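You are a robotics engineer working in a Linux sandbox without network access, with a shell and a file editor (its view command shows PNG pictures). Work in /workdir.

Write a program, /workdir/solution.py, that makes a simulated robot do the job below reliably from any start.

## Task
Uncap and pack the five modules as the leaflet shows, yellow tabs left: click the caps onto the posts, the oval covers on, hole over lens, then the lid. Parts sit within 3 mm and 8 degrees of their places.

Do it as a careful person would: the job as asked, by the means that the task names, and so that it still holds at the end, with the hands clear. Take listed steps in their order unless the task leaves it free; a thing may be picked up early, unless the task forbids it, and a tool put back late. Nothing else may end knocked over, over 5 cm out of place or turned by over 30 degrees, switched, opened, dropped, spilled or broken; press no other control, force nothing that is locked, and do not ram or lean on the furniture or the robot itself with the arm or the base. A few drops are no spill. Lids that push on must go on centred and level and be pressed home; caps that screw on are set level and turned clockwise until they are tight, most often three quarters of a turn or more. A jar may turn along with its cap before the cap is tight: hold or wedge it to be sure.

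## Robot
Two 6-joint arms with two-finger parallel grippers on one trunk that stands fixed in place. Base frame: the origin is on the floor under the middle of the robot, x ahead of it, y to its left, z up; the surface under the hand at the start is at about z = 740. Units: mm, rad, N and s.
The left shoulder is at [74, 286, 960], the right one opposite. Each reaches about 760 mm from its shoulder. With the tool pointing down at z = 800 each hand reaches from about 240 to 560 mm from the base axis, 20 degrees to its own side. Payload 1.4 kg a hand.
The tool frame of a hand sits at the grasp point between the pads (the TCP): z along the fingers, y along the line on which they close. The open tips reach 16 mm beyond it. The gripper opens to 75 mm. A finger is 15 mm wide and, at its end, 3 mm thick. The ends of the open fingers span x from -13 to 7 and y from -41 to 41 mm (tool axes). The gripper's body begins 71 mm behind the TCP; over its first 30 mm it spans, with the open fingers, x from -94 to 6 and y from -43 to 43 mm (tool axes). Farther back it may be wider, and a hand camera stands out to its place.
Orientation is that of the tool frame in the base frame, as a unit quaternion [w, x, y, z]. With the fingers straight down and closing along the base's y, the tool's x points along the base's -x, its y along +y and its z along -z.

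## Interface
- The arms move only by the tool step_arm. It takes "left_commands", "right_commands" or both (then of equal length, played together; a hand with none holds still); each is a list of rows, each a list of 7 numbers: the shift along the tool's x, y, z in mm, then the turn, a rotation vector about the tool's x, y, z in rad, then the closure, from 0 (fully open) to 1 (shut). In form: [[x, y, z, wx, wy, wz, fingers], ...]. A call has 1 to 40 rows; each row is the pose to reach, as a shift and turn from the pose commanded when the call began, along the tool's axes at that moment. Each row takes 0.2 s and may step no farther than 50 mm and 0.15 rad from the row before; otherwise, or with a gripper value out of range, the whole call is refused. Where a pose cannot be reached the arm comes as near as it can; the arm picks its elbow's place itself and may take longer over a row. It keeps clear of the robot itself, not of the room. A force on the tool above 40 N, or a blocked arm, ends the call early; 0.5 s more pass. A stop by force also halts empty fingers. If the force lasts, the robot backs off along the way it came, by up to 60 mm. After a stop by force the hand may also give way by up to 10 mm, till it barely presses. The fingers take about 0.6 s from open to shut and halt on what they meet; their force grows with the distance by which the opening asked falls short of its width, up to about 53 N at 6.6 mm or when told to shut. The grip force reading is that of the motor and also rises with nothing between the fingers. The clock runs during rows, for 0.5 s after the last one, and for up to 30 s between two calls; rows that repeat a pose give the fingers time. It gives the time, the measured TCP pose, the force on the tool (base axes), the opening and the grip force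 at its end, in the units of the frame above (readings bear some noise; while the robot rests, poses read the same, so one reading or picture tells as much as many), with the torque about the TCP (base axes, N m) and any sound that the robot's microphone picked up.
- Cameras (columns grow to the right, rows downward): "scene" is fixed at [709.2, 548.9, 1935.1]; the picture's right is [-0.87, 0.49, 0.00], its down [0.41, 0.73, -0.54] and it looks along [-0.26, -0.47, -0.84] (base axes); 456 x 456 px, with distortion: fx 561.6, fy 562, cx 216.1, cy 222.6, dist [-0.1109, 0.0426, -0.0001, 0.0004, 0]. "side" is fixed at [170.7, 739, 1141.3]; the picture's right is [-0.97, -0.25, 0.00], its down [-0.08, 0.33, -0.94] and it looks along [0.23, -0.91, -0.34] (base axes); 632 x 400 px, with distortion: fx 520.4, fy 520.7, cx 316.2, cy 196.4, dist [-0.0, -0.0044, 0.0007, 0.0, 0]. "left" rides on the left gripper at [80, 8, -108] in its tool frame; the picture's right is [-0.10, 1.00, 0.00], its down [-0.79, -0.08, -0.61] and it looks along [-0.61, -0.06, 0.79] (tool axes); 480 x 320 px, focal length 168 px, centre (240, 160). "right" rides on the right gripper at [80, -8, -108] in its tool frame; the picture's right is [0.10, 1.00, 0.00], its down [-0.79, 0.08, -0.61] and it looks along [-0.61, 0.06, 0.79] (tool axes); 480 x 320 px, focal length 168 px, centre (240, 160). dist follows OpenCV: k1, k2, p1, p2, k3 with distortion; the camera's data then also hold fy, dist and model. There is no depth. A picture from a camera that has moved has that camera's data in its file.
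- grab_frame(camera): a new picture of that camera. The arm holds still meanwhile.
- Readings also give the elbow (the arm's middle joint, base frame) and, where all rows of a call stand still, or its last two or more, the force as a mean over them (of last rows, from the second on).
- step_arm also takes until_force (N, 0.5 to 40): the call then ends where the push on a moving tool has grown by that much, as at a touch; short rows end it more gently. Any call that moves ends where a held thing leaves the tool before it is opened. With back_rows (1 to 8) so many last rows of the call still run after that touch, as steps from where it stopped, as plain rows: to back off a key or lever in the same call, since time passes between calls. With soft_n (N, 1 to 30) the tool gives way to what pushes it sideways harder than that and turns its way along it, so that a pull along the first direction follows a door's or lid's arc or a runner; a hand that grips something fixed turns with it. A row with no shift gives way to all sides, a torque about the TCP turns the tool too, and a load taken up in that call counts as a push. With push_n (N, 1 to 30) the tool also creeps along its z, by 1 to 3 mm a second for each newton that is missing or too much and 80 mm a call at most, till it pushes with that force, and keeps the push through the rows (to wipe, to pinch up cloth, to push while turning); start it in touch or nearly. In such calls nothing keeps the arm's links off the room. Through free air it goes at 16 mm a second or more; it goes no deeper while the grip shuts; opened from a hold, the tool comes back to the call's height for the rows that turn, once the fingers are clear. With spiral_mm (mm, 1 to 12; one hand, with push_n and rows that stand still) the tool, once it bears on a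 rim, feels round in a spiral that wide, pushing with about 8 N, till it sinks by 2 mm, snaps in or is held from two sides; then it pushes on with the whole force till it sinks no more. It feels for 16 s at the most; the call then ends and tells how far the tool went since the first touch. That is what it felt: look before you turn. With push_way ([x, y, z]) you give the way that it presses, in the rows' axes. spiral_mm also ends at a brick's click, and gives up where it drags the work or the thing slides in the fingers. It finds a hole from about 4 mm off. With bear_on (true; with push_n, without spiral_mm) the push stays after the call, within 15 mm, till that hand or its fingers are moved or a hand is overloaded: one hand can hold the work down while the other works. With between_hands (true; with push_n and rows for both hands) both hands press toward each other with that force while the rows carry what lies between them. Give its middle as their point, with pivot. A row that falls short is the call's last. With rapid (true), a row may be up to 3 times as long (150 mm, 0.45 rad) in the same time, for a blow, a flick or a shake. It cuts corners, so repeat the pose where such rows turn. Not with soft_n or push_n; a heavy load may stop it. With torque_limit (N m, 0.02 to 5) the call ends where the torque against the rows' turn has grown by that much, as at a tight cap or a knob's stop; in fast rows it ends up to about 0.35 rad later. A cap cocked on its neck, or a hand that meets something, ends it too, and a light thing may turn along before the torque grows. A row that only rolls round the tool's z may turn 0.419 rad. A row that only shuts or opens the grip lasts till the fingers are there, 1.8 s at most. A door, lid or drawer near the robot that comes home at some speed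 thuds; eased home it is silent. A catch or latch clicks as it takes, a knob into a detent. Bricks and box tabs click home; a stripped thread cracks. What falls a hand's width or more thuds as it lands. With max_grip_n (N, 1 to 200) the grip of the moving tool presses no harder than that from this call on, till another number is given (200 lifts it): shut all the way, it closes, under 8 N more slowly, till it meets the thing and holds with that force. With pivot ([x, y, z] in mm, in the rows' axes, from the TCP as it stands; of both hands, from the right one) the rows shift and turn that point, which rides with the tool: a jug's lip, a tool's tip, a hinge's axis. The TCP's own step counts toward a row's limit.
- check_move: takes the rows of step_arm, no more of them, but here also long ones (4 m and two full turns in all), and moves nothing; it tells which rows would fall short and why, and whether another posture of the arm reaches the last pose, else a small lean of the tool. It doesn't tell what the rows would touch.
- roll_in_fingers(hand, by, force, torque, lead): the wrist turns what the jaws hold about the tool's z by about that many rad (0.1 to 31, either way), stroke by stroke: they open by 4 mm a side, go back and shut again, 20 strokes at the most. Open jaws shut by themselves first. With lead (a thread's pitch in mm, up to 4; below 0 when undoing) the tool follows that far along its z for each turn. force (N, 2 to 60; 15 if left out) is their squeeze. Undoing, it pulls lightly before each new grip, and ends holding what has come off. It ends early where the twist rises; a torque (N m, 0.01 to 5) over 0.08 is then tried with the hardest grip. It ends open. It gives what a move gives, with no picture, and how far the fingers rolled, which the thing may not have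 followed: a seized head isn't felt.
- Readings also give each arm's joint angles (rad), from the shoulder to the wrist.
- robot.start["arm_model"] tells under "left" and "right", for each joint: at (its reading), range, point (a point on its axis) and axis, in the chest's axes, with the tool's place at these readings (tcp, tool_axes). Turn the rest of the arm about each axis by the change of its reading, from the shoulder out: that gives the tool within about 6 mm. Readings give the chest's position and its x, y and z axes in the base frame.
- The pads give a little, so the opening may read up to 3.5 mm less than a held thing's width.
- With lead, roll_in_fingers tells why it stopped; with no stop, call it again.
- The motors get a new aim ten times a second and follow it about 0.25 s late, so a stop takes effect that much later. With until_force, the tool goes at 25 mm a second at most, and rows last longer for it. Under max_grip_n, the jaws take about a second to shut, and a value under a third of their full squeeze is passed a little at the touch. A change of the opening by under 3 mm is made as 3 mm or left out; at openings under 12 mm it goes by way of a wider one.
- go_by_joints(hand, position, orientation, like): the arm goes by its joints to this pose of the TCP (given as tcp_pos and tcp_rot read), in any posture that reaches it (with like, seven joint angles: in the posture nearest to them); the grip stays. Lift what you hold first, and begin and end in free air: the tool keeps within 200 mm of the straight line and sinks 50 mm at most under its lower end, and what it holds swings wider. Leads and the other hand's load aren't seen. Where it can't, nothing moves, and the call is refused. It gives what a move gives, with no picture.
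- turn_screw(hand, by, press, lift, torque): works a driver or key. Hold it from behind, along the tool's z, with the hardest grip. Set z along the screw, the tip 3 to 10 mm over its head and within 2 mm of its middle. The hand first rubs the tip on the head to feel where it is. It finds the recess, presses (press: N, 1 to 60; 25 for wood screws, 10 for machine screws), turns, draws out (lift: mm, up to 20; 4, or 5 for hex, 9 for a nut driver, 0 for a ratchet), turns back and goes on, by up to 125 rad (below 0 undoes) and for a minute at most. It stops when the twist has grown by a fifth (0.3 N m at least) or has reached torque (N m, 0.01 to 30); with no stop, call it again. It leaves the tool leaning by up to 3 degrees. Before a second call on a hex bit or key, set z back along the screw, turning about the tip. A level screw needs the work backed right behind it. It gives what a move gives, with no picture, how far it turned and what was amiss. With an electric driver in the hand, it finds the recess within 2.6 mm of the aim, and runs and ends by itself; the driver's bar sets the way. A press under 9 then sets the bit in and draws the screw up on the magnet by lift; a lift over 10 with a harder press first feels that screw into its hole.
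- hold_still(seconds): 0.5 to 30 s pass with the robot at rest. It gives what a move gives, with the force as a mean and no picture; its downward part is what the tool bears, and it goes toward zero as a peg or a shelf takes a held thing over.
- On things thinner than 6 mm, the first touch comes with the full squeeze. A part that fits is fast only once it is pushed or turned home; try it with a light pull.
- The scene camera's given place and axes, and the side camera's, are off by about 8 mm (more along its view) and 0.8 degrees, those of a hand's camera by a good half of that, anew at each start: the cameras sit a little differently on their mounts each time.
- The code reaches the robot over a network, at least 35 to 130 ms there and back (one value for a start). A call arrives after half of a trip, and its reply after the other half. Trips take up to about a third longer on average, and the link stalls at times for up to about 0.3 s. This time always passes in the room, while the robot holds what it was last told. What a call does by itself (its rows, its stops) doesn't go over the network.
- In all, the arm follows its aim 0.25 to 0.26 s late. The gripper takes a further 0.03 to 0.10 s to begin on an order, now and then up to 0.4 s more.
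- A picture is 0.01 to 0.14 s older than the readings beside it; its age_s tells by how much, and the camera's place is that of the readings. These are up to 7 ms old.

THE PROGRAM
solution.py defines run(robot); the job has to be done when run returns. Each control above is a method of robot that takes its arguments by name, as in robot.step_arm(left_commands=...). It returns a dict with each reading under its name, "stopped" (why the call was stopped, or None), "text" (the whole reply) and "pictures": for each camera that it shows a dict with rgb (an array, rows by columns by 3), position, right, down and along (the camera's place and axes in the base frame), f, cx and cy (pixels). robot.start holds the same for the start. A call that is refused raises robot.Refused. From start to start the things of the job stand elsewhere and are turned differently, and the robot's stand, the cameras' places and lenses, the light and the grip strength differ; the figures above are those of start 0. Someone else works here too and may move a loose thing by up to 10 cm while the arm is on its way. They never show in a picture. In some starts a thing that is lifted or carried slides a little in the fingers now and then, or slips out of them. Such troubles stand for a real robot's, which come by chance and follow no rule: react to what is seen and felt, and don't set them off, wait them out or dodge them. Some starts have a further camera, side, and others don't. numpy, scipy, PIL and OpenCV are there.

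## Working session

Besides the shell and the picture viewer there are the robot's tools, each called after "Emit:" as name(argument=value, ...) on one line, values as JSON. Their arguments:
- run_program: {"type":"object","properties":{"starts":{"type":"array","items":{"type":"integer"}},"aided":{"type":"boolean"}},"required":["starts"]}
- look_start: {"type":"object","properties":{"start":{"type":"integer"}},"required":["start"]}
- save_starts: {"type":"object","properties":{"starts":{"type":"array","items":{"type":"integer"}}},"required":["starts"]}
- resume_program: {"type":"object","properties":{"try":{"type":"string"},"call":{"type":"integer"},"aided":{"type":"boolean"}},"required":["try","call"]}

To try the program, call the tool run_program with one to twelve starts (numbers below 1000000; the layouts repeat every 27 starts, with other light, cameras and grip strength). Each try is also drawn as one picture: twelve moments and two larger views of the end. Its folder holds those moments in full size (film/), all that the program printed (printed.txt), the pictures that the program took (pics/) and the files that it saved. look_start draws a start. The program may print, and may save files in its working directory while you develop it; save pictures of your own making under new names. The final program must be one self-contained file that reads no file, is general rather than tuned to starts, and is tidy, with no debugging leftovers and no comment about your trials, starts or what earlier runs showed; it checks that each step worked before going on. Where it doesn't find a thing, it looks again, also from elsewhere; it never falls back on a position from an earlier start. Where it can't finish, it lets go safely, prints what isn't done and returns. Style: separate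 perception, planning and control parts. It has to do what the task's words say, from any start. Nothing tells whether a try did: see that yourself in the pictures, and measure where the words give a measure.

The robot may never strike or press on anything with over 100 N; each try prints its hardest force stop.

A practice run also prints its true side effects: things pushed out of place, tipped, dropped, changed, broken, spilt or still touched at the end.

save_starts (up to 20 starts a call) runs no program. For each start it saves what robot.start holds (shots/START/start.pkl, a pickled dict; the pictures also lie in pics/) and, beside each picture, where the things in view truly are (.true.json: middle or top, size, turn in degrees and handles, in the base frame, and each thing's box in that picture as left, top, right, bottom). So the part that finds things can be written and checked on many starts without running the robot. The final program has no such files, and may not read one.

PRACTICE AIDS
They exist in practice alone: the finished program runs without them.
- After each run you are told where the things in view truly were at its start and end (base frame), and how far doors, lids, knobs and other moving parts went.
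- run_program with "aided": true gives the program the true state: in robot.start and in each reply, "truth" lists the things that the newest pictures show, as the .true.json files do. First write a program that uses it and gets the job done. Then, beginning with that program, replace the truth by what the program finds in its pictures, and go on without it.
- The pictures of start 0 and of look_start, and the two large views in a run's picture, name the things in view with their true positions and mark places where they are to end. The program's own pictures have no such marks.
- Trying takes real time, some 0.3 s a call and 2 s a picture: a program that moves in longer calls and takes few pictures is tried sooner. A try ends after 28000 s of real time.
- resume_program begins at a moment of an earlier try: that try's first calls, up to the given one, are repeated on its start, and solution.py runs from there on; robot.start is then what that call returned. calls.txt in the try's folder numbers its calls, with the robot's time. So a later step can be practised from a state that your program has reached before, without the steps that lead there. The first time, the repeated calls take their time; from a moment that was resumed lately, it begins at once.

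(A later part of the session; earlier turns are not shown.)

```bash
cd /workdir && cat src/d_scene.py src/e_plan.py
```

```text
# ======================================================================================
# Perception: what is where
# ======================================================================================

LOOSE = np.array([5.0, 5.0, 2.0, 0.008, 0.008, 0.2])       # the doubt about a thing that lies somewhere
SEATED = np.array([1.5, 1.5, 1.5, 0.02, 0.02, 0.1])        # and about one that was just put in its place
SMALL_KINDS = (CAPPED, MODULE, COVER, OVERTURNED_COVER, CAP)
BENCH = ((150.0, -600.0), (780.0, 580.0))


class Thing:
    """A part of the job, with its pose and the covariance of that pose."""

    def __init__(self, kind, frame):
        self.kind, self.pose, self.seat = kind, frame, None
        self.tab = 0.0
        self.doubt(LOOSE)

    def doubt(self, spread):
        self.covariance = np.diag(np.square(spread)) if np.ndim(spread) == 1 else spread
        self.seen_from = None

    @property
    def place(self):
        return self.pose[:3, 3]

    @property
    def level(self):
        return flat_pose(*self.place, yaw_of(self.pose))

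    @property
    def hull(self):
        return apply(self.pose, self.kind.shape.corners)

    @property
    def block(self):
        return Block(self.pose, *self.kind.size[:2], self.kind.height, self.kind.size[2])

    def refine(self, shot, reach=0.0, turns=(0.0,), shape=None, enough=0.6):
        """Take in one more shot; false if the thing does not show where it should."""
        shape = shape or self.kind.shape
        start = self.pose
        if reach:
            start = search_near([shot], shape, start, reach, turns, limit=0.1 if self.kind is LID else 0.4)[1]
        expected = self.pose @ flat_pose(0, 0, 0, yaw_of(inverse(self.pose) @ start))
        spin = np.kron(np.eye(2), expected[:3, :3].T @ self.pose[:3, :3])
        drift = 0.3 + 0.008 * np.linalg.norm(shot.eye - self.seen_from) if self.seen_from is not None else 0.0
        covariance = spin @ self.covariance @ spin.T + np.diag(np.square([drift, drift, drift, 1e-3, 1e-3, 4e-3]))
        fit = fit_shape(shot, shape, start, covariance, expected, (3, 2, 1.5), 2.5 if self.kind is LID else 5.0)
        if fit.share < enough or fit.matched < 12:
            return False
        if not self.kind.period:
            fit.pose = fit.pose @ flat_pose(0, 0, 0, -yaw_of(inverse(expected) @ fit.pose))
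        self.pose, self.seen_from = fit.pose, shot.eye
        self.covariance = np.linalg.inv(np.linalg.inv(covariance) + fit.information)
        return True

    def find_tab(self, shot):
        """Turn a module's pose round if its tab shows on the other side."""
        self.tab += tab_evidence(shot, self.pose)
        if self.tab < 0:
            self.pose, self.tab = self.pose @ flat_pose(0, 0, 0, np.pi), -self.tab
            spin = np.diag([-1, -1, 1, -1, -1, 1])
            self.covariance = spin @ self.covariance @ spin


class Scene:
    """The fixtures and the things on the bench."""

    def __init__(self, plate):
        self.plate, self.things, self.trays = plate, [], []
        self.leaflet = None

    def loose(self, *kinds):
        return [thing for thing in self.things if thing.kind in kinds and thing.seat is None]

    def seated(self, kind, seat=0):
        return next((thing for thing in self.things if thing.kind is kind and thing.seat == seat), None)

    # ---- obstacles

    def floors(self):
        """The level surfaces above the table on which a thing may stand."""
        return ([Block(frame, *half, TRAY_FLOOR) for frame, half in self.trays]
                + [Block(self.plate @ pose([-41.25, 0, 0]), 68, 119, PLATE_TOP)])

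    def floor_at(self, place):
        point = np.r_[place[:2], TABLE_Z + 1]
        for blister in self.loose(BLISTER):
            if blister.block.distance(point) < 0:
                return blister.place[2] + POCKET_FLOOR
        return TABLE_Z + max([2 * block.half[2] for block in self.floors() if block.distance(point) < 0], default=0)

    def blocks(self, without=()):
        """What stands above the floors."""
        blocks = [thing.block for thing in self.things if thing not in without]
        blocks += [Block(self.plate @ frame, 12.6, 12.6, POST_HEIGHT, 12.6) for frame in POSTS]
        for side in (-1, 1):
            blocks.append(Block(self.plate @ pose([-75, side * 80.5, PLATE_TOP]), 22.5, 9.5, 5))
            blocks.append(Block(self.plate @ pose([-41.25, side * 131, 0]), 13, 13, 7))
            for frame, (half_x, half_y) in self.trays:
                wall = TRAY_RIM / 2
                blocks.append(Block(frame @ pose([side * (half_x - wall), 0, 0]), wall, half_y, TRAY_HEIGHT))
                blocks.append(Block(frame @ pose([0, side * (half_y - wall), 0]), half_x, wall, TRAY_HEIGHT))
        leaflet, half = (self.leaflet, LEAFLET_HALF) if self.leaflet is not None else (self.plate @ pose([70, 0, 0]), 330)
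        blocks.append(Block(leaflet @ LEAFLET_FACE @ pose([0, 0, -12]), LEAFLET_SLANT / 2 + 6, half + 6, 18))
        blocks.append(Block(leaflet @ pose([90, 0, 0]), 88, half + 3, 4))
        return blocks

    # ---- what a camera should see

    def landmark(self):
        """The plate with what is fixed on it, as one shape, and the bodies that may hide it."""
        parts = [PLATE_RIM] + [Placed(POST, frame) for k, frame in enumerate(POSTS) if not self.seated(CAP, k)]
        parts += [Placed(Shape(Solid([CAP_BODY[0] + CAP_ON_POST * UP, CAP_BODY[1] + CAP_ON_POST * UP,
                                      stack(circle(12.62, 1.6), [(0, 0)])[0]], 30, BLUE),
                               Placed(CAP_DISC, pose(CAP_ON_POST * UP))), frame)
                  for k, frame in enumerate(POSTS) if self.seated(CAP, k)]
        blister = self.seated(BLISTER)
        if blister:
            rims = [rim for k, rim in enumerate(POCKET_RIMS) if not self.seated(MODULE, k)]
            parts.append(Placed(Shape(FLANGE, *rims), inverse(self.plate) @ blister.pose))
        else:
            parts.append(BRACKETS)
        hulls = [self.cover_of(thing) for thing in self.things
                 if thing.seat is None or thing.kind not in (CAP, BLISTER)]
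        return Shape(*parts), hulls

    def cover_of(self, thing):
        half_x, half_y, _ = thing.kind.size
        if thing.kind.long:
            return apply(thing.pose, box_corners((-half_x, -half_y, 0), (half_x, half_y, thing.kind.height)))
        return thing.hull

    def clutter(self, thing):
        """The small bodies that could hide this thing or be mistaken for its outline."""
        hulls = [other.hull for other in self.things if not other.kind.long and other is not thing]
        hulls += [apply(self.plate @ frame, POST.corners) for frame in POSTS]
        return [hull for hull in hulls if thing.kind.long or np.hypot(*(hull.mean(0) - thing.place)[:2]) > 10]

    def fixtures(self):
        hulls = [apply(self.plate, PLATE_RIM.corners)] + [apply(self.plate @ frame, POST.corners) for frame in POSTS]
        return hulls + ([apply(self.leaflet, LEAFLET.corners)] if self.leaflet is not None else [])

    # ---- finding things

    def find_leaflet(self, shots):
        steps = grid(np.arange(50, 260, 6.0), span(180, 12), [0], [0], [0], span(24 * DEG, 2 * DEG))
        frames = self.plate @ step_pose(steps)
        scores = sum(contrast(shot, LEAFLET, frames, blur=3.0, limit=0.2) for shot in shots) / len(shots)
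        if scores.max() > 0.03:
            self.leaflet = search_near(shots, LEAFLET, frames[scores.argmax()], 12, span(2 * DEG, DEG), 2.0, limit=0.2)[1]

    def find_trays(self, shots):
        self.trays, ground = [], Map(*BENCH, TABLE_Z + TRAY_HEIGHT)
        for half in TRAY_SIZES:
            known = [apply(frame, box_corners((-x, -y, 0), (x, y, TRAY_HEIGHT))) for frame, (x, y) in self.trays]
            score, frame = ground.match([shot.masked(self.fixtures() + known, 4) for shot in shots], half, RED, 0.05)
            if score > 0.25:
                rim = Rim(rounded_box(*half, 0, 8.0), 0, TRAY_HEIGHT, RED, BRIGHT)
                self.trays.append((search_near(shots, rim, frame, 5, span(1.5 * DEG, 0.5 * DEG))[1], half))

    def find_long(self, shots, kind):
        """Look for the blister or the lid anew."""
        self.things = [thing for thing in self.things if thing.kind is not kind]
        hulls = self.fixtures() + [self.cover_of(thing) for thing in self.things]
        hulls += [apply(frame, box_corners((-x, -y, 0), (x, y, TRAY_HEIGHT))) for frame, (x, y) in self.trays]
        shots = [shot.masked(hulls, 1) for shot in shots]
        ground = Map((90, BENCH[0][1]), (640, 250), TABLE_Z + kind.height)
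        score, frame = ground.match(shots, kind.size[:2], GREY, 0.15 if kind is BLISTER else 0.008)
        if score > 0.15:
            self.things.append(Thing(kind, frame))

    def find_small(self, shots, kinds=SMALL_KINDS, within=None):
        """Look for modules, caps and covers anew, everywhere or within a block."""
        stale = [thing for thing in self.loose(*SMALL_KINDS) if within is None or within.distance(thing.place) < 0]
        self.things = [thing for thing in self.things if thing not in stale]
        ground = Map(*BENCH, TABLE_Z + 14)
        hulls = [apply(self.leaflet, LEAFLET.corners)] if self.leaflet is not None else []
        tried = []
        for shot in shots[::-1]:
            for spot in ground.dark_spots(shot.masked(hulls + [apply(self.plate, BARE_PLATE.corners)])):
                known = [thing.place for thing in self.things if not thing.kind.long]
                if (within is None or within.distance(spot) < 0) and not any(
                        np.hypot(*(spot - other)[:2]) < gap for others, gap in ((known, 19), (tried, 5)) for other in others):
                    tried.append(spot)
                    thing = self.identify([shot.masked(hulls) for shot in shots], spot, kinds)
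                    if thing and all(np.hypot(*(thing.place - other)[:2]) > 15 for other in known):
                        self.things.append(thing)

    def identify(self, shots, spot, kinds):
        """The small thing that shows best near the spot, or None."""
        frame = flat_pose(*spot[:2], self.floor_at(spot))
        shots = sorted((shot for shot in shots if shot.share_seen(CAPPED.shape, frame) > 0.9),
                       key=lambda shot: np.linalg.norm(shot.eye - spot))[:3]
        found = []
        for kind in kinds:
            turns = np.arange(0, kind.period or 1e-3, 30 * DEG) if kind is not MODULE else np.arange(0, np.pi, 30 * DEG)
            fits = []
            for shot in shots:
                start = search_near([shot], kind.shape, frame, 12, turns, 1.5, blur=0.8)[1]
                start[2, 3] = self.floor_at(start[:3, 3])
                fit = fit_shape(shot, kind.shape, start, [3, 3, 1, 1e-3, 1e-3, 0.3], reaches=(2, 1.5))
                fits.append((contrast(shot, kind.shape, fit.pose[None], blur=0.6, limit=0.6)[0] * fit.share, fit))
            if fits:
                found.append((np.mean([score for score, _ in fits]), kind, max(fits, key=lambda pair: pair[0])[1]))
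        score, kind, fit = max(found, key=lambda entry: entry[0], default=(0, None, None))
        self.note = [(round(s, 2), k.name) for s, k, _ in found]
        return Thing(kind, fit.pose) if score > 0.2 and fit.share > 0.75 else None


# ======================================================================================
# Planning: grasps, places and ways
# ======================================================================================

SAFE_Z = TABLE_Z + 50.0         # only the leaflet and the robot reach higher than this
ROBOT_BODY = [Block(pose([0, 0, 600]), 163, 700, 255)] + [Block(pose([60, y, 850]), 70, 70, 210, 70) for y in (-300, 300)]
BODY_GAP = 23.0                 # any nearer to its body, and the robot may refuse a pose
TABLE = Block(pose([0, 0, TABLE_Z - 200]), 2000, 2000, 200)
FINGER_SECTIONS = [(16, -7, 2.0), (10, -12, 3.4), (2, -18, 4.6), (-8, -26, 6.2), (-18, -35, 9), (-30, -45, 14),
                   (-45, -58, 20), (-66, -94, 23)]       # z, x of the slanted edge, thickness
FINGER_POINTS = np.array([(x, side * y, z, side) for z, edge, thickness in FINGER_SECTIONS for side in (-1, 1)
                          for x in np.linspace(edge, 6.6, 3) for y in (0, thickness)])
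BODY_POINTS = np.vstack([grid([-94, -44, 6], [-55, 0, 55], [-75, -110]), grid([-85, -5], [-40, 40], [-160, -210]),
                         box_corners((72, -22, -134), (104, 22, -102))])
HAND_POINTS = np.vstack([FINGER_POINTS, np.column_stack([BODY_POINTS, np.zeros(len(BODY_POINTS))])])
TIP_CORNER = np.array([7.0, 0.0, 16.0])
FLIP = pose(axes=rotation([np.pi, 0, 0]))


class Trouble(Exception):
    """A step did not go as planned."""


def hand_points(tools, width):
    local = HAND_POINTS[:, :3] + np.multiply.outer(np.asarray(width, float) / 2, HAND_POINTS[:, 3])[..., None] * [0, 1, 0]
    return local @ np.swapaxes(tools[..., :3, :3], -1, -2) + tools[..., None, :3, 3]


def hand_blocks(arm):
    """The hand, and the wrist behind it, as obstacles for the other arm."""
    return [Block(arm.tool @ pose([-12, 0, -20]), 19, arm.width / 2 + 8, 36),
            Block(arm.tool @ pose([-44, 0, -250]), 52, 55, 230), Block(arm.tool @ pose([55, 0, -136]), 50, 22, 36)]


def top_grasp(yaw, lean, low, along=0.0):
    """The tool's pose in the frame of a thing that it takes from above, tips down to the height low."""
    axes = tool_axes(yaw, lean)
    behind = 7.0 * (1 - lean / (45 * DEG))
    return pose(np.array([along - behind * np.cos(yaw), -behind * np.sin(yaw), low]) - axes @ TIP_CORNER, axes)


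def under_grasp(yaw, lean, height):
    """The tool's pose in the frame of a thing that it takes from below, the middle of its tips at this height."""
    return pose([0, 0, height]) @ FLIP @ pose(axes=tool_axes(yaw, lean)) @ pose([0, 0, -14])


class Grasps:
    """Ways to hold a thing: the tool's poses in its frame before and after closing, the openings and costs."""

    def __init__(self, kind, grips, gaps, costs):
        self.kind, self.grips, self.gaps, self.costs = kind, grips, gaps, costs
        self.on_ends = np.abs(kind.askew(grips)) > 60 * DEG
        self.holds = np.where(self.on_ends[..., None, None], grips, kind.squared(grips))
        self.openings, self.widths = kind.width(grips) + 2 * gaps, kind.width(self.holds)

    def __getitem__(self, index):
        return Grasps(self.kind, self.grips[index], self.gaps[index], self.costs[index])

    @classmethod
    def of(cls, kind):
        leans = np.arange(0, kind.steepest, 7.5 * DEG)
        yaws, offsets = ([0, np.pi], span(50, 12.5)) if kind.long else (np.arange(24) * 15 * DEG, [0])
        yaw, lean, along, gap = grid(yaws, leans, offsets, [6.0, 3.5]).T
        grips = np.array([top_grasp(y, l, kind.low, a) for y, l, a in zip(yaw, lean, along)])
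        askew = np.abs(kind.askew(grips)) / (45 * DEG)
        costs = 1.5 * (lean / (45 * DEG)) ** 2 + (along / 50) ** 2 + np.minimum(1.5 * askew ** 2, 2.0) + 0.5 * (gap < 6)
        return cls(kind, grips, gap, costs)[(askew < 1.01) | (askew > 1.99)]

    @classmethod
    def held(cls, arm):
        return cls(arm.load.kind, inverse(arm.load_pose)[None], np.array([3.5]), np.zeros(1))

    @classmethod
    def facing(cls, kind, held):
        """Grasps from the far side of a thing that is held with this grip, the fingers crossed."""
        closing = np.arctan2(held[1, 1], held[0, 1])
        if held[2, 2] < 0:
            grips = [under_grasp(turn - closing, lean, 5.0) for turn, lean in grid([0, np.pi], [-30 * DEG, -20 * DEG])]
        else:
            grips = [top_grasp(turn + closing, lean, kind.low + 2) for turn, lean in grid([0, np.pi], [0, 15 * DEG])]
        return cls(kind, np.array(grips), np.full(4, 10.0), np.zeros(4))


class Carry:
    """A plan to carry a thing: the arm, its grasp, and the pose in which the thing is set down."""

    def __init__(self, cost=np.inf, arm=None, grasp=None, goal=None, final=False):
        self.cost, self.arm, self.grasp, self.goal, self.final = cost, arm, grasp, goal, final


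def equal_poses(kind, frame):
    """The poses in which a thing is as good as in this one."""
    return frame @ pose(axes=rotation(np.arange(0, TURN - 0.01, kind.period or 15 * DEG)[:, None] * UP))


class Planner:
    def __init__(self, scene, arms):
        self.scene, self.arms = scene, arms

    def other(self, arm):
        return self.arms[arm is self.arms[0]]

    # ---- costs

    @staticmethod
    def strain(arm, tools):
        """Zero for a pose that is easy to reach, infinite for one that is not within reach."""
        q, short = arm.rough_joints(tools)
        margin = arm.chain.margin(q)
        return np.where((short > 0) | (margin < 0.08), np.inf, 4 * np.maximum(0.4 - margin, 0))

    @staticmethod
    def gaps(tools, width, blocks):
        """For each block and each pose, the distance between the hand and that block."""
        points = hand_points(tools, width)
        gaps = np.full((len(blocks), len(tools)), 99.0)
        for k, block in enumerate(blocks):
            near = block.distance(tools[:, :3, 3]) < 250
            gaps[k, near] = block.distance(points[near]).min(-1)
        return gaps

    def crowding(self, tools, width, thing, floor):
        """The cost of the hand's nearness to anything but the thing and the floor that it stands on."""
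        higher = [block for block in self.scene.floors() if TABLE_Z + 2 * block.half[2] > floor + 3]
        gaps = self.gaps(tools, width, self.scene.blocks([thing]) + higher)
        body = apply(tools, BODY_POINTS)
        headroom = np.min([block.distance(body).min(-1) for block in self.scene.blocks([thing]) + [TABLE]], axis=0)
        cost = (np.maximum(1 - gaps / 5, 0) ** 2).sum(0) * 2.5 + np.maximum(1 - headroom / 20, 0) ** 2 * 3
        return np.where((gaps.min(0) < -2) | (headroom < 2), np.inf, cost)

    def cramped(self, tools):
        return self.gaps(tools, 40.0, ROBOT_BODY).min(0) <= BODY_GAP

    def take_costs(self, arm, thing, grasps):
        tools = thing.level @ grasps.grips
        costs = grasps.costs + np.maximum(self.strain(arm, tools), self.strain(arm, raised(tools, 45)))
        fair = np.isfinite(costs)
        costs[fair] += self.crowding(tools[fair], grasps.openings[fair], thing, thing.place[2])
        gaps = self.gaps(tools, 40.0, ROBOT_BODY).min(0)
        roomy = np.where(gaps > BODY_GAP, costs, np.inf)
        if roomy.min() > 4:
            costs = np.where((gaps > -25) & (gaps <= BODY_GAP), costs + 2 - gaps / BODY_GAP, np.inf)
            for k in np.argsort(costs)[:30]:
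                if costs[k] < roomy.min() + 1 and arm.clears_body(tools[k]) and arm.clears_body(raised(tools[k], 40)):
                    roomy[k] = costs[k]
        return roomy

    def put_costs(self, arm, thing, grasps, goals):
        """For each grasp, the cost of setting the thing down in the best of the goals, and that goal."""
        tools = goals @ grasps.holds[:, None]
        costs = np.maximum(self.strain(arm, tools), self.strain(arm, raised(tools, 45)))
        beyond = costs > np.sort(costs, axis=1)[:, [min(len(goals) - 1, 7)]]
        fair = np.isfinite(costs) & ~beyond
        widths = np.broadcast_to(grasps.widths[:, None] + 7, costs.shape)
        costs[fair] += self.crowding(tools[fair], widths[fair], thing, goals[0, 2, 3])
        costs[fair] += np.where(self.cramped(tools[fair]), np.inf, 0)
        costs[beyond | grasps.on_ends[:, None]] = np.inf
        return costs.min(1), goals[costs.argmin(1)]

    # ---- carrying

    def free_spots(self, thing):
        """Poses on the table or in a tray with room all round."""
        half_x, half_y, _ = thing.kind.size
        yaws = np.arange(0, thing.kind.period or 0.01, 15 * DEG) if thing.kind.long else [0]
        spots = step_pose(grid(np.arange(275, 540, 20.0), span(400, 20), [TABLE_Z + 9], [0], [0], yaws))
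        outline = apply(spots, stack(rounded_box(half_x, half_y, 0, 8.0), [(0, 0)])[0])
        room = np.min([block.distance(outline * [1, 1, 0] + [0, 0, z]).min(-1) for z in (TABLE_Z + 3, TABLE_Z + 10)
                       for block in self.scene.blocks([thing]) + self.scene.floors()[-1:]], axis=0)
        spots = spots[(room > 16) & (outline[..., 0].min(-1) > 235)]
        spots[:, 2, 3] = [self.scene.floor_at(place) for place in spots[:, :3, 3]]
        return spots, 0.5 * np.maximum(1 - room[(room > 16) & (outline[..., 0].min(-1) > 235)] / 32, 0)

    def takings(self, thing):
        """The arms that can take the thing, or the one that has it, with their grasps and costs."""
        for arm in self.arms:
            if arm.load is thing:
                return [(arm, Grasps.held(arm), np.zeros(1))]
        grasps = Grasps.of(thing.kind)
        options = [(arm, self.take_costs(arm, thing, grasps)) for arm in self.arms if arm.load is None]
        return [(arm, grasps[np.isfinite(costs)], costs[np.isfinite(costs)]) for arm, costs in options if np.isfinite(costs).any()]

    def lift(self, thing):
        """The easiest way to pick the thing up."""
        return min((Carry(costs.min(), arm, grasps[costs.argmin()]) for arm, grasps, costs in self.takings(thing)),
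                   key=lambda plan: plan.cost, default=Carry())

    def direct(self, thing, seat, takings):
        best = Carry()
        for arm, grasps, costs in takings:
            more, goals = self.put_costs(arm, thing, grasps, equal_poses(thing.kind, seat))
            k = (costs + more).argmin()
            if costs[k] + more[k] < best.cost:
                best = Carry(costs[k] + more[k], arm, grasps[k], goals[k], True)
        return best

    def relay(self, thing, seat, takings):
        """Set the thing down on a free spot, from where it is easy to bring to its seat."""
        spots, narrow = self.free_spots(thing)
        chosen = np.argsort(narrow + np.linalg.norm(spots[:, :3, 3] - seat[:3, 3], axis=1) / 400)[:60]
        turns = np.array([0, np.pi]) if thing.kind.long else np.arange(0, TURN, 20 * DEG)
        frames = (spots[chosen, None] @ pose(axes=rotation(turns[:, None] * UP))).reshape(-1, 4, 4)
        grasps, onward = Grasps.of(thing.kind), np.full(len(frames), 12.0)
        grasps = grasps[grasps.gaps > 5]
        for arm in self.arms:
            costs = grasps.costs + self.put_costs(arm, thing, grasps, equal_poses(thing.kind, seat))[0]
            good = np.argsort(costs)[:24]
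            onward = np.minimum(onward, (costs[good] + self.strain(arm, frames[:, None] @ grasps.grips[good])).min(1))
        onward += np.repeat(narrow[chosen] + np.arange(len(chosen)) / 200, len(turns))
        best = Carry()
        for arm, grasps, costs in takings:
            good = np.argsort(costs)[:24]
            total = onward[:, None] + costs[good] + self.strain(arm, frames[:, None] @ grasps.holds[good])
            spot, k = np.unravel_index(np.argsort(total, axis=None)[:200], total.shape)
            tools = frames[spot] @ grasps.holds[good[k]]
            total = total[spot, k] + self.crowding(tools, grasps.widths[good[k]] + 7, thing, TABLE_Z)
            total[self.cramped(tools)] = np.inf
            n = total.argmin()
            if total[n] < best.cost:
                best = Carry(total[n], arm, grasps[good[k[n]]], frames[spot[n]])
        return best

    def carry(self, thing, seat):
        """The next leg of the thing's way to its seat."""
        takings = self.takings(thing)
        plan = self.direct(thing, seat, takings)
        if plan.cost > 4.0:
            detour = self.relay(thing, seat, takings)
            plan = detour if detour.cost + 2.5 < plan.cost else plan
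        return plan

    def meeting(self, holder, takes):
        """Where in the air the other hand can best take the holder's load: its pose and which grip."""
        taker, upright = self.other(holder), inverse(holder.load_pose)[2, 2] < 0
        toward = holder.chain.mirror * (1 if upright else -1)
        x, bearing, tilt, spin = grid([340, 380], span(40 * DEG, 10 * DEG), np.arange(55, 100, 7.5) * DEG,
                                      np.arange(0, TURN, 10 * DEG)).T
        axes = rotation(np.outer(bearing, UP)) @ rotation(np.outer(-toward * tilt, [1, 0, 0])) @ rotation(np.outer(spin, UP))
        frames = pose(np.column_stack([x, 0 * x, 870 + 0 * x]), axes)
        held = self.strain(holder, frames @ inverse(holder.load_pose))
        frames, held = frames[np.isfinite(held)], held[np.isfinite(held)]
        back = pose([0, 0, -60 if upright else 60])
        total = held[:, None] + takes.costs + np.maximum(self.strain(taker, frames[:, None] @ takes.grips),
                                                         self.strain(taker, frames[:, None] @ back @ takes.grips))
        place, k = np.unravel_index(np.argsort(total, axis=None)[:200], total.shape)
        total, blocks = total[place, k], self.scene.blocks([holder.load]) + [TABLE] + ROBOT_BODY
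        for tools in (frames[place] @ inverse(holder.load_pose), frames[place] @ takes.grips[k], frames[place] @ back @ takes.grips[k]):
            total += 4 * np.maximum(1 - self.gaps(tools, 45.0, blocks).min(0) / 30, 0) ** 2
        if not len(total) or total.min() > 8:
            raise Trouble("the hands find no place to meet")
        return frames[place[total.argmin()]], takes[k[total.argmin()]]

    def square_grip(self, arm, kind, place, grip):
        """The grip, turned about the thing's axis so that the pads meet its flat sides well enough."""
        turns = span(180 * DEG, 5 * DEG)
        grips = pose(axes=rotation(turns[:, None] * UP)) @ grip
        tools = np.array([place @ grips, place @ pose(60 * UP) @ grips])
        costs = self.strain(arm, tools).max(0) + 0.5 * np.abs(turns) + (kind.askew(grips) / (25 * DEG)) ** 2
        blocks = self.scene.blocks(self.scene.things) + self.scene.floors() + [TABLE] + ROBOT_BODY
        return grips[(costs + 4 * np.maximum(1 - self.gaps(tools[0], 40.0, blocks).min(0) / 30, 0) ** 2).argmin()]

    # ---- looking

    def view(self, arm, target, distance, turn=0.0, lean=0.0, off=16 * DEG):
        """A tool pose from which the camera sees the target, as near to the wishes as may be, or None."""
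        turns, leans = grid(span(90 * DEG, 15 * DEG), np.arange(-20, 51, 5) * DEG).T
        bearing = np.arctan2(*(target - arm.chain.base)[1::-1])
        tilt = rotation(np.outer(leans, [np.sin(bearing), -np.cos(bearing), 0]))
        axes = tilt @ rotation(np.outer(bearing + turns, UP)) @ FINGERS_DOWN
        tools = pose(target - distance * axes @ [-np.sin(off), 0, np.cos(off)] - axes @ arm.mount[:3, 3], axes)
        costs = self.strain(arm, tools) + np.abs(turns - turn) + 2 * np.abs(leans - lean)
        blocks = self.scene.blocks([arm.load]) + ROBOT_BODY + hand_blocks(self.other(arm))
        costs[(self.gaps(tools, arm.width, blocks).min(0) < 20) | (hand_points(tools, arm.width)[..., 2].min(-1) < SAFE_Z - 10)] = np.inf
        return tools[costs.argmin()] if np.isfinite(costs.min()) else None

    def side_view(self, arm, tool):
        """A pose above and beside a grasp, for a first close look at the thing."""
        tools = raised(tool, 60) @ pose(np.outer([35, -35, 0], [0, 1, 0]))
        gaps = self.gaps(tools, 60.0, self.scene.blocks(self.scene.things) + ROBOT_BODY).min(0)
        return tools[(self.strain(arm, tools) + np.maximum(15 - gaps, 0) + [0, 0, 2]).argmin()]

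    # ---- ways

    def lowest(self, arm, tools):
        points = hand_points(tools, arm.width)[..., 2].min(-1)
        return points if arm.load is None else np.minimum(points, apply(tools @ arm.load_pose, arm.load.kind.shape.corners)[..., 2].min(-1) - 8)

    def aloft(self, arm, tools):
        return shifted(tools, np.maximum(SAFE_Z - self.lowest(arm, tools), 0)[..., None] * UP)

    def route(self, arm, goal):
        """Postures that take the hand up, across and down to the goal, clear of everything."""
        here, there = self.aloft(arm, arm.tool), self.aloft(arm, goal)
        first, last = arm.joints_for(here)[0], arm.joints_for(there)[0]
        blocks = self.scene.blocks(self.scene.things) + ROBOT_BODY + hand_blocks(self.other(arm))
        enough = min(15.0, self.gaps(np.array([here, there]), arm.width, blocks).min() - 1)
        detours = [[]] + [[arm.joints_for(arm.station(bearing, radius, height))[0] * [1, 1, 1, 1, 1, 0] + share * np.eye(6)[5]
                           for bearing, share in stops]
                          for radius, height in ((330, 860), (280, 950))
                          for stops in ([((first[0] + last[0]) / 2, (first[5] + last[5]) / 2)], [(first[0], first[5])],
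                                        [(last[0], last[5])], [(first[0], first[5]), (last[0], last[5])])]
        best, widest = None, -np.inf
        for stops in detours:
            knots = [first, *stops, last]
            path = np.vstack([np.linspace(a, b, int(np.abs(b - a).max() / 0.09) + 2)[1:] for a, b in zip(knots[:-1], knots[1:])])
            tools = arm.tool_at(path, 0.0)
            sagging = self.lowest(arm, tools) < SAFE_Z - 1
            tools = self.aloft(arm, tools)
            path[sagging] = arm.joints_for(tools[sagging])[0] if sagging.any() else path[sagging]
            gap = self.gaps(tools, arm.width, blocks).min()
            if gap > widest:
                best, widest = path, gap
            if gap >= enough:
                break
        if widest < min(enough, 0):
            raise Trouble(f"the {arm.side} hand finds no free way")
        ends = [arm.joints_for(between(a, b, np.linspace(0, 1, int(abs(b[2, 3] - a[2, 3]) / 20) + 2)[1:]))[0]
                for a, b in ((arm.tool, here), (there, goal))]
        return np.vstack([ends[0], best, ends[1]])
```

```bash
cd /workdir && cat src/f_arm.py
```

```text
# ======================================================================================
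# Control: the arms, their calibration and their friction
# ======================================================================================

class Calibration:
    """A Kalman filter for the plate's pose and for what parts an arm's readings from the truth."""

    OFFSET, SAG, PLAY, FLANGE, DRIFT, BASE = (slice(6 * k, 6 * k + 6) for k in range(6))
    MEAN = 1e-3 * np.array([[0, 0, 0, 0, 0, 0], [0, 7, 3, 25, 45, 0], [3.2, 1.6, 0.4, 1.4, 1.7, 1.4],
                            [0, 0, 500, 0, -2, -1], [0, 0, 0, 0, 0, 0], [0, 0, 0, 0, -14, 0]]).ravel()
    SPREAD = 1e-3 * np.array([[12, 20, 20, 70, 60, 60], [0.1, 4, 3, 8, 14, 0.1], [0.6, 0.5, 0.3, 0.3, 0.4, 0.3],
                              [500, 400, 600, 3, 3, 3], [0.8, 0.8, 1.0, 1.7, 1.7, 1.2], [4e3, 4e3, 3e3, 2, 3, 0.1]]).ravel()
    OUTLIER = 14.0

    def __init__(self):
        self.state = np.r_[np.zeros(3), self.MEAN, self.MEAN]
        self.covariance = np.diag(np.r_[30, 30, 0.03, self.SPREAD, self.SPREAD] ** 2)

    def part(self, side):
        first = 3 + len(self.MEAN) * (side == "right")
        return slice(first, first + len(self.MEAN))

    def plate(self, state=None):
        state = self.state if state is None else state
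        zero = np.zeros(state.shape[:-1])
        return pose(np.stack([state[..., 0], state[..., 1], zero + TABLE_Z], -1),
                    rotation(np.stack([zero, zero, state[..., 2]], -1)))

    def set_plate(self, frame):
        self.state[:3] = frame[0, 3], frame[1, 3], yaw_of(frame)

    def fix_plate(self):
        """Take the plate's pose as exact from now on."""
        self.covariance = self.covariance - self.covariance[:, :3] @ np.linalg.solve(self.covariance[:3, :3], self.covariance[:3])
        self.covariance[:3], self.covariance[:, :3] = 0.0, 0.0

    def forget_drift(self, side, distance):
        """What was learnt of one spot fades as the hand leaves it."""
        keep = np.exp(-distance / 120.0)
        index = np.arange(len(self.state))[self.part(side)][self.DRIFT]
        self.state[index] *= keep
        self.covariance[index] *= keep
        self.covariance[:, index] *= keep
        self.covariance[index, index] += (1 - keep ** 2) * self.SPREAD[self.DRIFT] ** 2

    def update(self, predict, seen, information):
        """Take in a relative pose that was seen; predict gives that pose for an array of states."""
        noise = np.linalg.inv(information + np.diag([1e-4] * 3 + [1.0] * 3))
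        noise += np.diag([0.08, 0.08, 0.08, 4e-4, 4e-4, 4e-4]) ** 2
        steps = np.sqrt(np.abs(np.diag(self.covariance))) * 1e-2 + 1e-7
        state = self.state
        for _ in range(3):
            errors = pose_step(inverse(seen) @ predict(np.vstack([state, state + np.diag(steps)])))
            jacobian = ((errors[1:] - errors[0]) / steps[:, None]).T
            surprise = errors[0] + jacobian @ (self.state - state)
            doubt = np.linalg.inv(jacobian @ self.covariance @ jacobian.T + noise)
            gain = self.covariance @ jacobian.T @ doubt
            state = self.state - gain @ surprise
        distance = np.sqrt(surprise @ doubt @ surprise)
        if distance < self.OUTLIER:
            self.state = state
            self.covariance = self.covariance - gain @ jacobian @ self.covariance
            self.covariance = (self.covariance + self.covariance.T) / 2
        return distance


class Link:
    """The calls to the robot, with the newest readings."""

    def __init__(self, robot):
        self.robot, self.reading, self.arms = robot, robot.start, []

    def call(self, name, **arguments):
        reply = getattr(self.robot, name)(**arguments)
        if "left_tcp_pos" in reply:
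            self.reading = reply
            for arm in self.arms:
                arm.read(reply)
        return reply

    def picture(self, camera):
        return self.call("grab_frame", camera=camera)["pictures"][camera]


class Arm:
    """One arm, moved by true poses of its tool: it makes up for friction, play and offsets."""

    OPEN = 75.0
    MIDDLE = np.array([0.0, 0.45, 1.6, 1.09, np.pi / 2, 0.0])
    STIFFNESS = np.array([80e3, 80e3, 80e3, 10e3, 10e3, 10e3])      # N mm per rad

    def __init__(self, link, side, calibration):
        self.link, self.side, self.calibration = link, side, calibration
        self.chain = Chain(link.reading, side)
        self.q, self.slack = self.chain.home.copy(), np.zeros(6)
        self.lag = {1: np.array([8, 25, 13, 20, 17, 14]) * 1e-3, -1: np.array([8, 33, 18, 20, 17, 14]) * 1e-3}
        self.closure, self.mount = 0.0, None
        self.load, self.load_pose = None, None
        self.read(link.reading)
        self.aim_q = self.q.copy()
        link.arms.append(self)

    # ---- where the arm is

    def read(self, reply):
        w, x, y, z = reply[self.side + "_tcp_rot"]
        self.read_pose = pose(reply[self.side + "_tcp_pos"], Rotation.from_quat([x, y, z, w]).as_matrix())
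        q = np.array(reply[self.side + "_joint angles"])[Chain.JOINTS]
        tool, jacobian = self.chain.jacobian(q)
        shift = jacobian[:3]
        q = q + shift.T @ np.linalg.solve(shift @ shift.T + 4e4 * np.eye(3), self.read_pose[:3, 3] - tool[:3, 3])
        self.take_up_slack(q)
        self.width = reply[self.side + "_gripper_width"]
        self.force = np.array(reply[self.side + "_force"])

    def take_up_slack(self, q):
        play = np.maximum(self.parameters()[Calibration.PLAY], 2e-4)
        self.slack = np.clip(self.slack + (q - self.q) / play, -1, 1)
        self.q = q

    def parameters(self, state=None):
        return (self.calibration.state if state is None else state)[..., self.calibration.part(self.side)]

    def joint_error(self, q, slack, parameters):
        tool, points, axes = self.chain.frames(q)
        lever = apply(tool, np.array([[-44.0, 0.0, -130.0]])) - points
        load = -np.cross(axes, lever)[..., 2] / 300
        return (parameters[..., Calibration.OFFSET] + parameters[..., Calibration.DRIFT]
                + parameters[..., Calibration.SAG] * load - parameters[..., Calibration.PLAY] * slack)

    def tool_at(self, q, slack, state=None):
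        parameters = self.parameters(state)
        tool = self.chain.forward(q + self.joint_error(q, slack, parameters))
        return self.footing(parameters) @ tool @ step_pose(parameters[..., Calibration.FLANGE])

    def footing(self, parameters):
        """How the arm's foot has to stand, given that the TCP reads nearly true in the middle posture."""
        true = self.chain.forward(self.MIDDLE + self.joint_error(self.MIDDLE, 0.0, parameters))
        return pose(self.chain.forward(self.MIDDLE)[:3, 3]) @ step_pose(parameters[..., Calibration.BASE]) @ pose(-true[..., :3, 3])

    @property
    def tool(self):
        return self.tool_at(self.q, self.slack)

    def joints_for(self, goal):
        """The readings at which the tool truly is at the goal, without play, and the miss."""
        parameters = self.parameters()
        goal = inverse(self.footing(parameters)) @ goal @ inverse(step_pose(parameters[Calibration.FLANGE]))
        q, miss = self.chain.solve(goal)
        return q - self.joint_error(q, 0.0, parameters), miss

    def rough_joints(self, goals):
        parameters = self.parameters()
        q, short = self.chain.posture(inverse(self.footing(parameters)) @ goals)
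        return q - parameters[Calibration.OFFSET], short

    def station(self, first_joint, radius, height):
        """A tool pose with the fingers down, straight ahead of the first joint at this angle."""
        bearing = -self.chain.mirror * first_joint
        return pose([*(self.chain.base[:2] + radius * np.array([np.cos(bearing), np.sin(bearing)])), height], tool_axes(bearing))

    def force_lead(self, force, point):
        """How far the joints' commands have to be ahead to push with this force at this point."""
        tool, points, axes = self.chain.frames(self.q)
        return np.cross(axes, apply(tool @ inverse(self.tool), point) - points) @ force / self.STIFFNESS

    def hulls(self):
        """Convex bodies that hold the whole arm."""
        hand = gripper_hulls(self.width) + [box_corners((-90, -45, -215), (5, 45, -100)), box_corners((0, -22, -134), (104, 22, -102))]
        joints, cube = self.chain.frames(self.q)[1], box_corners((-45,) * 3, (45,) * 3)
        return [apply(self.tool, hull) for hull in hand] + [np.vstack([a + cube, b + cube]) for a, b in zip(joints[:4], joints[1:5])]

    def look(self):
        shot = Shot(self.link.picture(self.side), self.tool @ self.mount)
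        return shot.masked([apply(self.tool, hull) for hull in gripper_hulls(self.width)])

    def learn_from_plate(self, shot, fit):
        def predict(states):
            return inverse(self.tool_at(self.q, self.slack, states) @ self.mount) @ self.calibration.plate(states)

        distance = self.calibration.update(predict, inverse(shot.camera) @ fit.pose, fit.information)
        shot.camera = self.tool @ self.mount
        return distance

    # ---- moving

    def rows(self, aims):
        steps = pose_step(inverse(self.chain.forward(self.aim_q)) @ self.chain.forward(aims))
        return [[*map(float, step), float(self.closure)] for step in steps]

    def send(self, aims, **options):
        """Command these joint angles, a row each."""
        aims = np.clip(np.atleast_2d(aims), self.chain.low + 0.002, self.chain.high - 0.002)
        before = self.tool
        for first in range(0, len(aims), 16):
            part = aims[first:first + 16] if len(aims) - first > 22 else aims[first:]
            reply = self.link.call("step_arm", **{self.side + "_commands": self.rows(part)}, **options)
            self.aim_q = part[-1]
            if "out of reach" in reply["text"]:
                reply = {**reply, "stopped": reply["stopped"] or "out of reach"}
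            if reply["stopped"]:
                self.go_by_joints(self.q)
            if reply["stopped"] or len(part) != 16:
                break
        self.calibration.forget_drift(self.side, np.linalg.norm((self.tool - before)[:3] @ [100, 0, 0, 1]))
        return reply

    def go_by_joints(self, q):
        frame = self.chain.forward(q)
        x, y, z, w = Rotation.from_matrix(frame[:3, :3]).as_quat()
        self.link.call("go_by_joints", hand=self.side, position=frame[:3, 3].tolist(), orientation=[w, x, y, z])
        self.aim_q = np.array(q, float)

    def clears_body(self, goal):
        rows = self.rows(np.linspace(self.aim_q, self.joints_for(goal)[0], 6)[1:])
        text = self.link.call("check_move", **{self.side + "_commands": rows})["text"]
        return "robot's body" not in text or "no clear posture" not in text

    def lead(self, direction):
        """How far the command has to be ahead of each joint to move it."""
        return np.where(direction > 0, self.lag[1], -self.lag[-1]) * np.abs(direction)

    def follow(self, path, rest=2, **options):
        """Move through postures given without play, leading each joint by its friction."""
        play = self.parameters()[Calibration.PLAY]
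        here, ahead, slack, aims = self.q - play * self.slack, self.aim_q - self.q, self.slack, []
        for q in path:
            moving = np.abs(q - here) > 0.0012
            direction = np.sign(q - here) * moving
            here, slack = np.where(moving, q, here), np.where(moving, direction, slack)
            ahead = np.where(moving, self.lead(direction), np.clip(ahead, -0.7 * self.lag[-1], 0.7 * self.lag[1]))
            aims.append(here + play * slack + ahead)
        reply = self.send(self.spaced(aims + aims[-1:] * rest), **options)
        self.slack = np.where(np.abs(path - path[-1]).max(0) > 0.02, slack, self.slack)
        return reply

    def spaced(self, aims):
        """The same way with rows added where a step would be too long."""
        result, last = [], self.aim_q
        for aim in aims:
            step = pose_step(inverse(self.chain.forward(last)) @ self.chain.forward(aim))
            count = int(max(np.linalg.norm(step[:3]) / 44, np.linalg.norm(step[3:]) / 0.135, np.abs(aim - last).max() / 0.135)) + 1
            result += [last + (aim - last) * (k + 1) / count for k in range(count)]
            last = aim
        return np.array(result)

    def move(self, goal, speed=150.0, rest=2, **options):
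        """Take the tool along a straight line, easing in at the end."""
        step = pose_step(inverse(self.tool) @ goal)
        seconds = max(np.linalg.norm(step[:3]) / speed, np.linalg.norm(step[3:]) / 0.5)
        count = int(np.ceil(1.3 * seconds / 0.2))
        share = 1 - (1 - np.arange(1, count + 1) / count) ** 1.4
        frames = between(self.tool, goal, share)
        return self.follow(self.joints_for(frames)[0], rest, **options)

    def swing(self, q, rest=2):
        """Go to a posture along a straight line in joint space."""
        count = int(np.abs(q - self.q).max() / 0.1) + 1
        return self.follow(self.q + (q - self.q) * (np.arange(1, count + 1) / count)[:, None], rest)

    def settle(self, goal, tolerance=0.4, tries=6):
        """Nudge the joints until the tool is at the goal; gives the distance that is left."""
        subsets = grid(*[[0, 1]] * 6)
        weight = np.array([1, 1, 0.7, 30, 30, 30])
        for _ in range(tries):
            tool = self.tool
            error = weight * np.r_[goal[:3, 3] - tool[:3, 3], rotation_vector(goal[:3, :3] @ tool[:3, :3].T)]
            if np.linalg.norm(error) < tolerance:
                break
            columns = (weight[:, None] * self.chain.jacobian(self.q)[1]) * subsets[:, None, :]
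            rows = np.swapaxes(columns, 1, 2)
            changes = np.linalg.solve(rows @ columns + 25.0 * np.eye(6), (rows @ error)[..., None])
            left = ((columns @ changes)[..., 0] - error) ** 2
            jitter = (columns * 0.0016) ** 2
            cost = left.sum(1) + jitter.sum((1, 2))
            change = changes[1 + cost[1:].argmin(), :, 0]
            self.nudge(change)
        return np.linalg.norm((goal - self.tool)[:3, 3])

    def nudge(self, change):
        direction = np.sign(change)
        play = self.parameters()[Calibration.PLAY]
        before, ahead = self.q, self.aim_q - self.q
        travel = change + play * (direction - self.slack) * (direction != 0)
        lead = np.where(direction != 0, direction * np.maximum(direction * ahead, np.abs(self.lead(direction))),
                        np.clip(ahead, -0.7 * self.lag[-1], 0.7 * self.lag[1]))
        self.send(self.spaced([before + travel + lead] * 2))
        moved = (self.q - before) * direction > 0.001
        for sense in (1, -1):
            self.lag[sense] += 0.3 * (moved & (direction == sense)) * (sense * (self.aim_q - self.q) - self.lag[sense])

    def set_width(self, width, **options):
        self.closure = float(np.clip(1 - width / self.OPEN, 0, 1))
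        return self.send([self.aim_q] * 2, **options)
```

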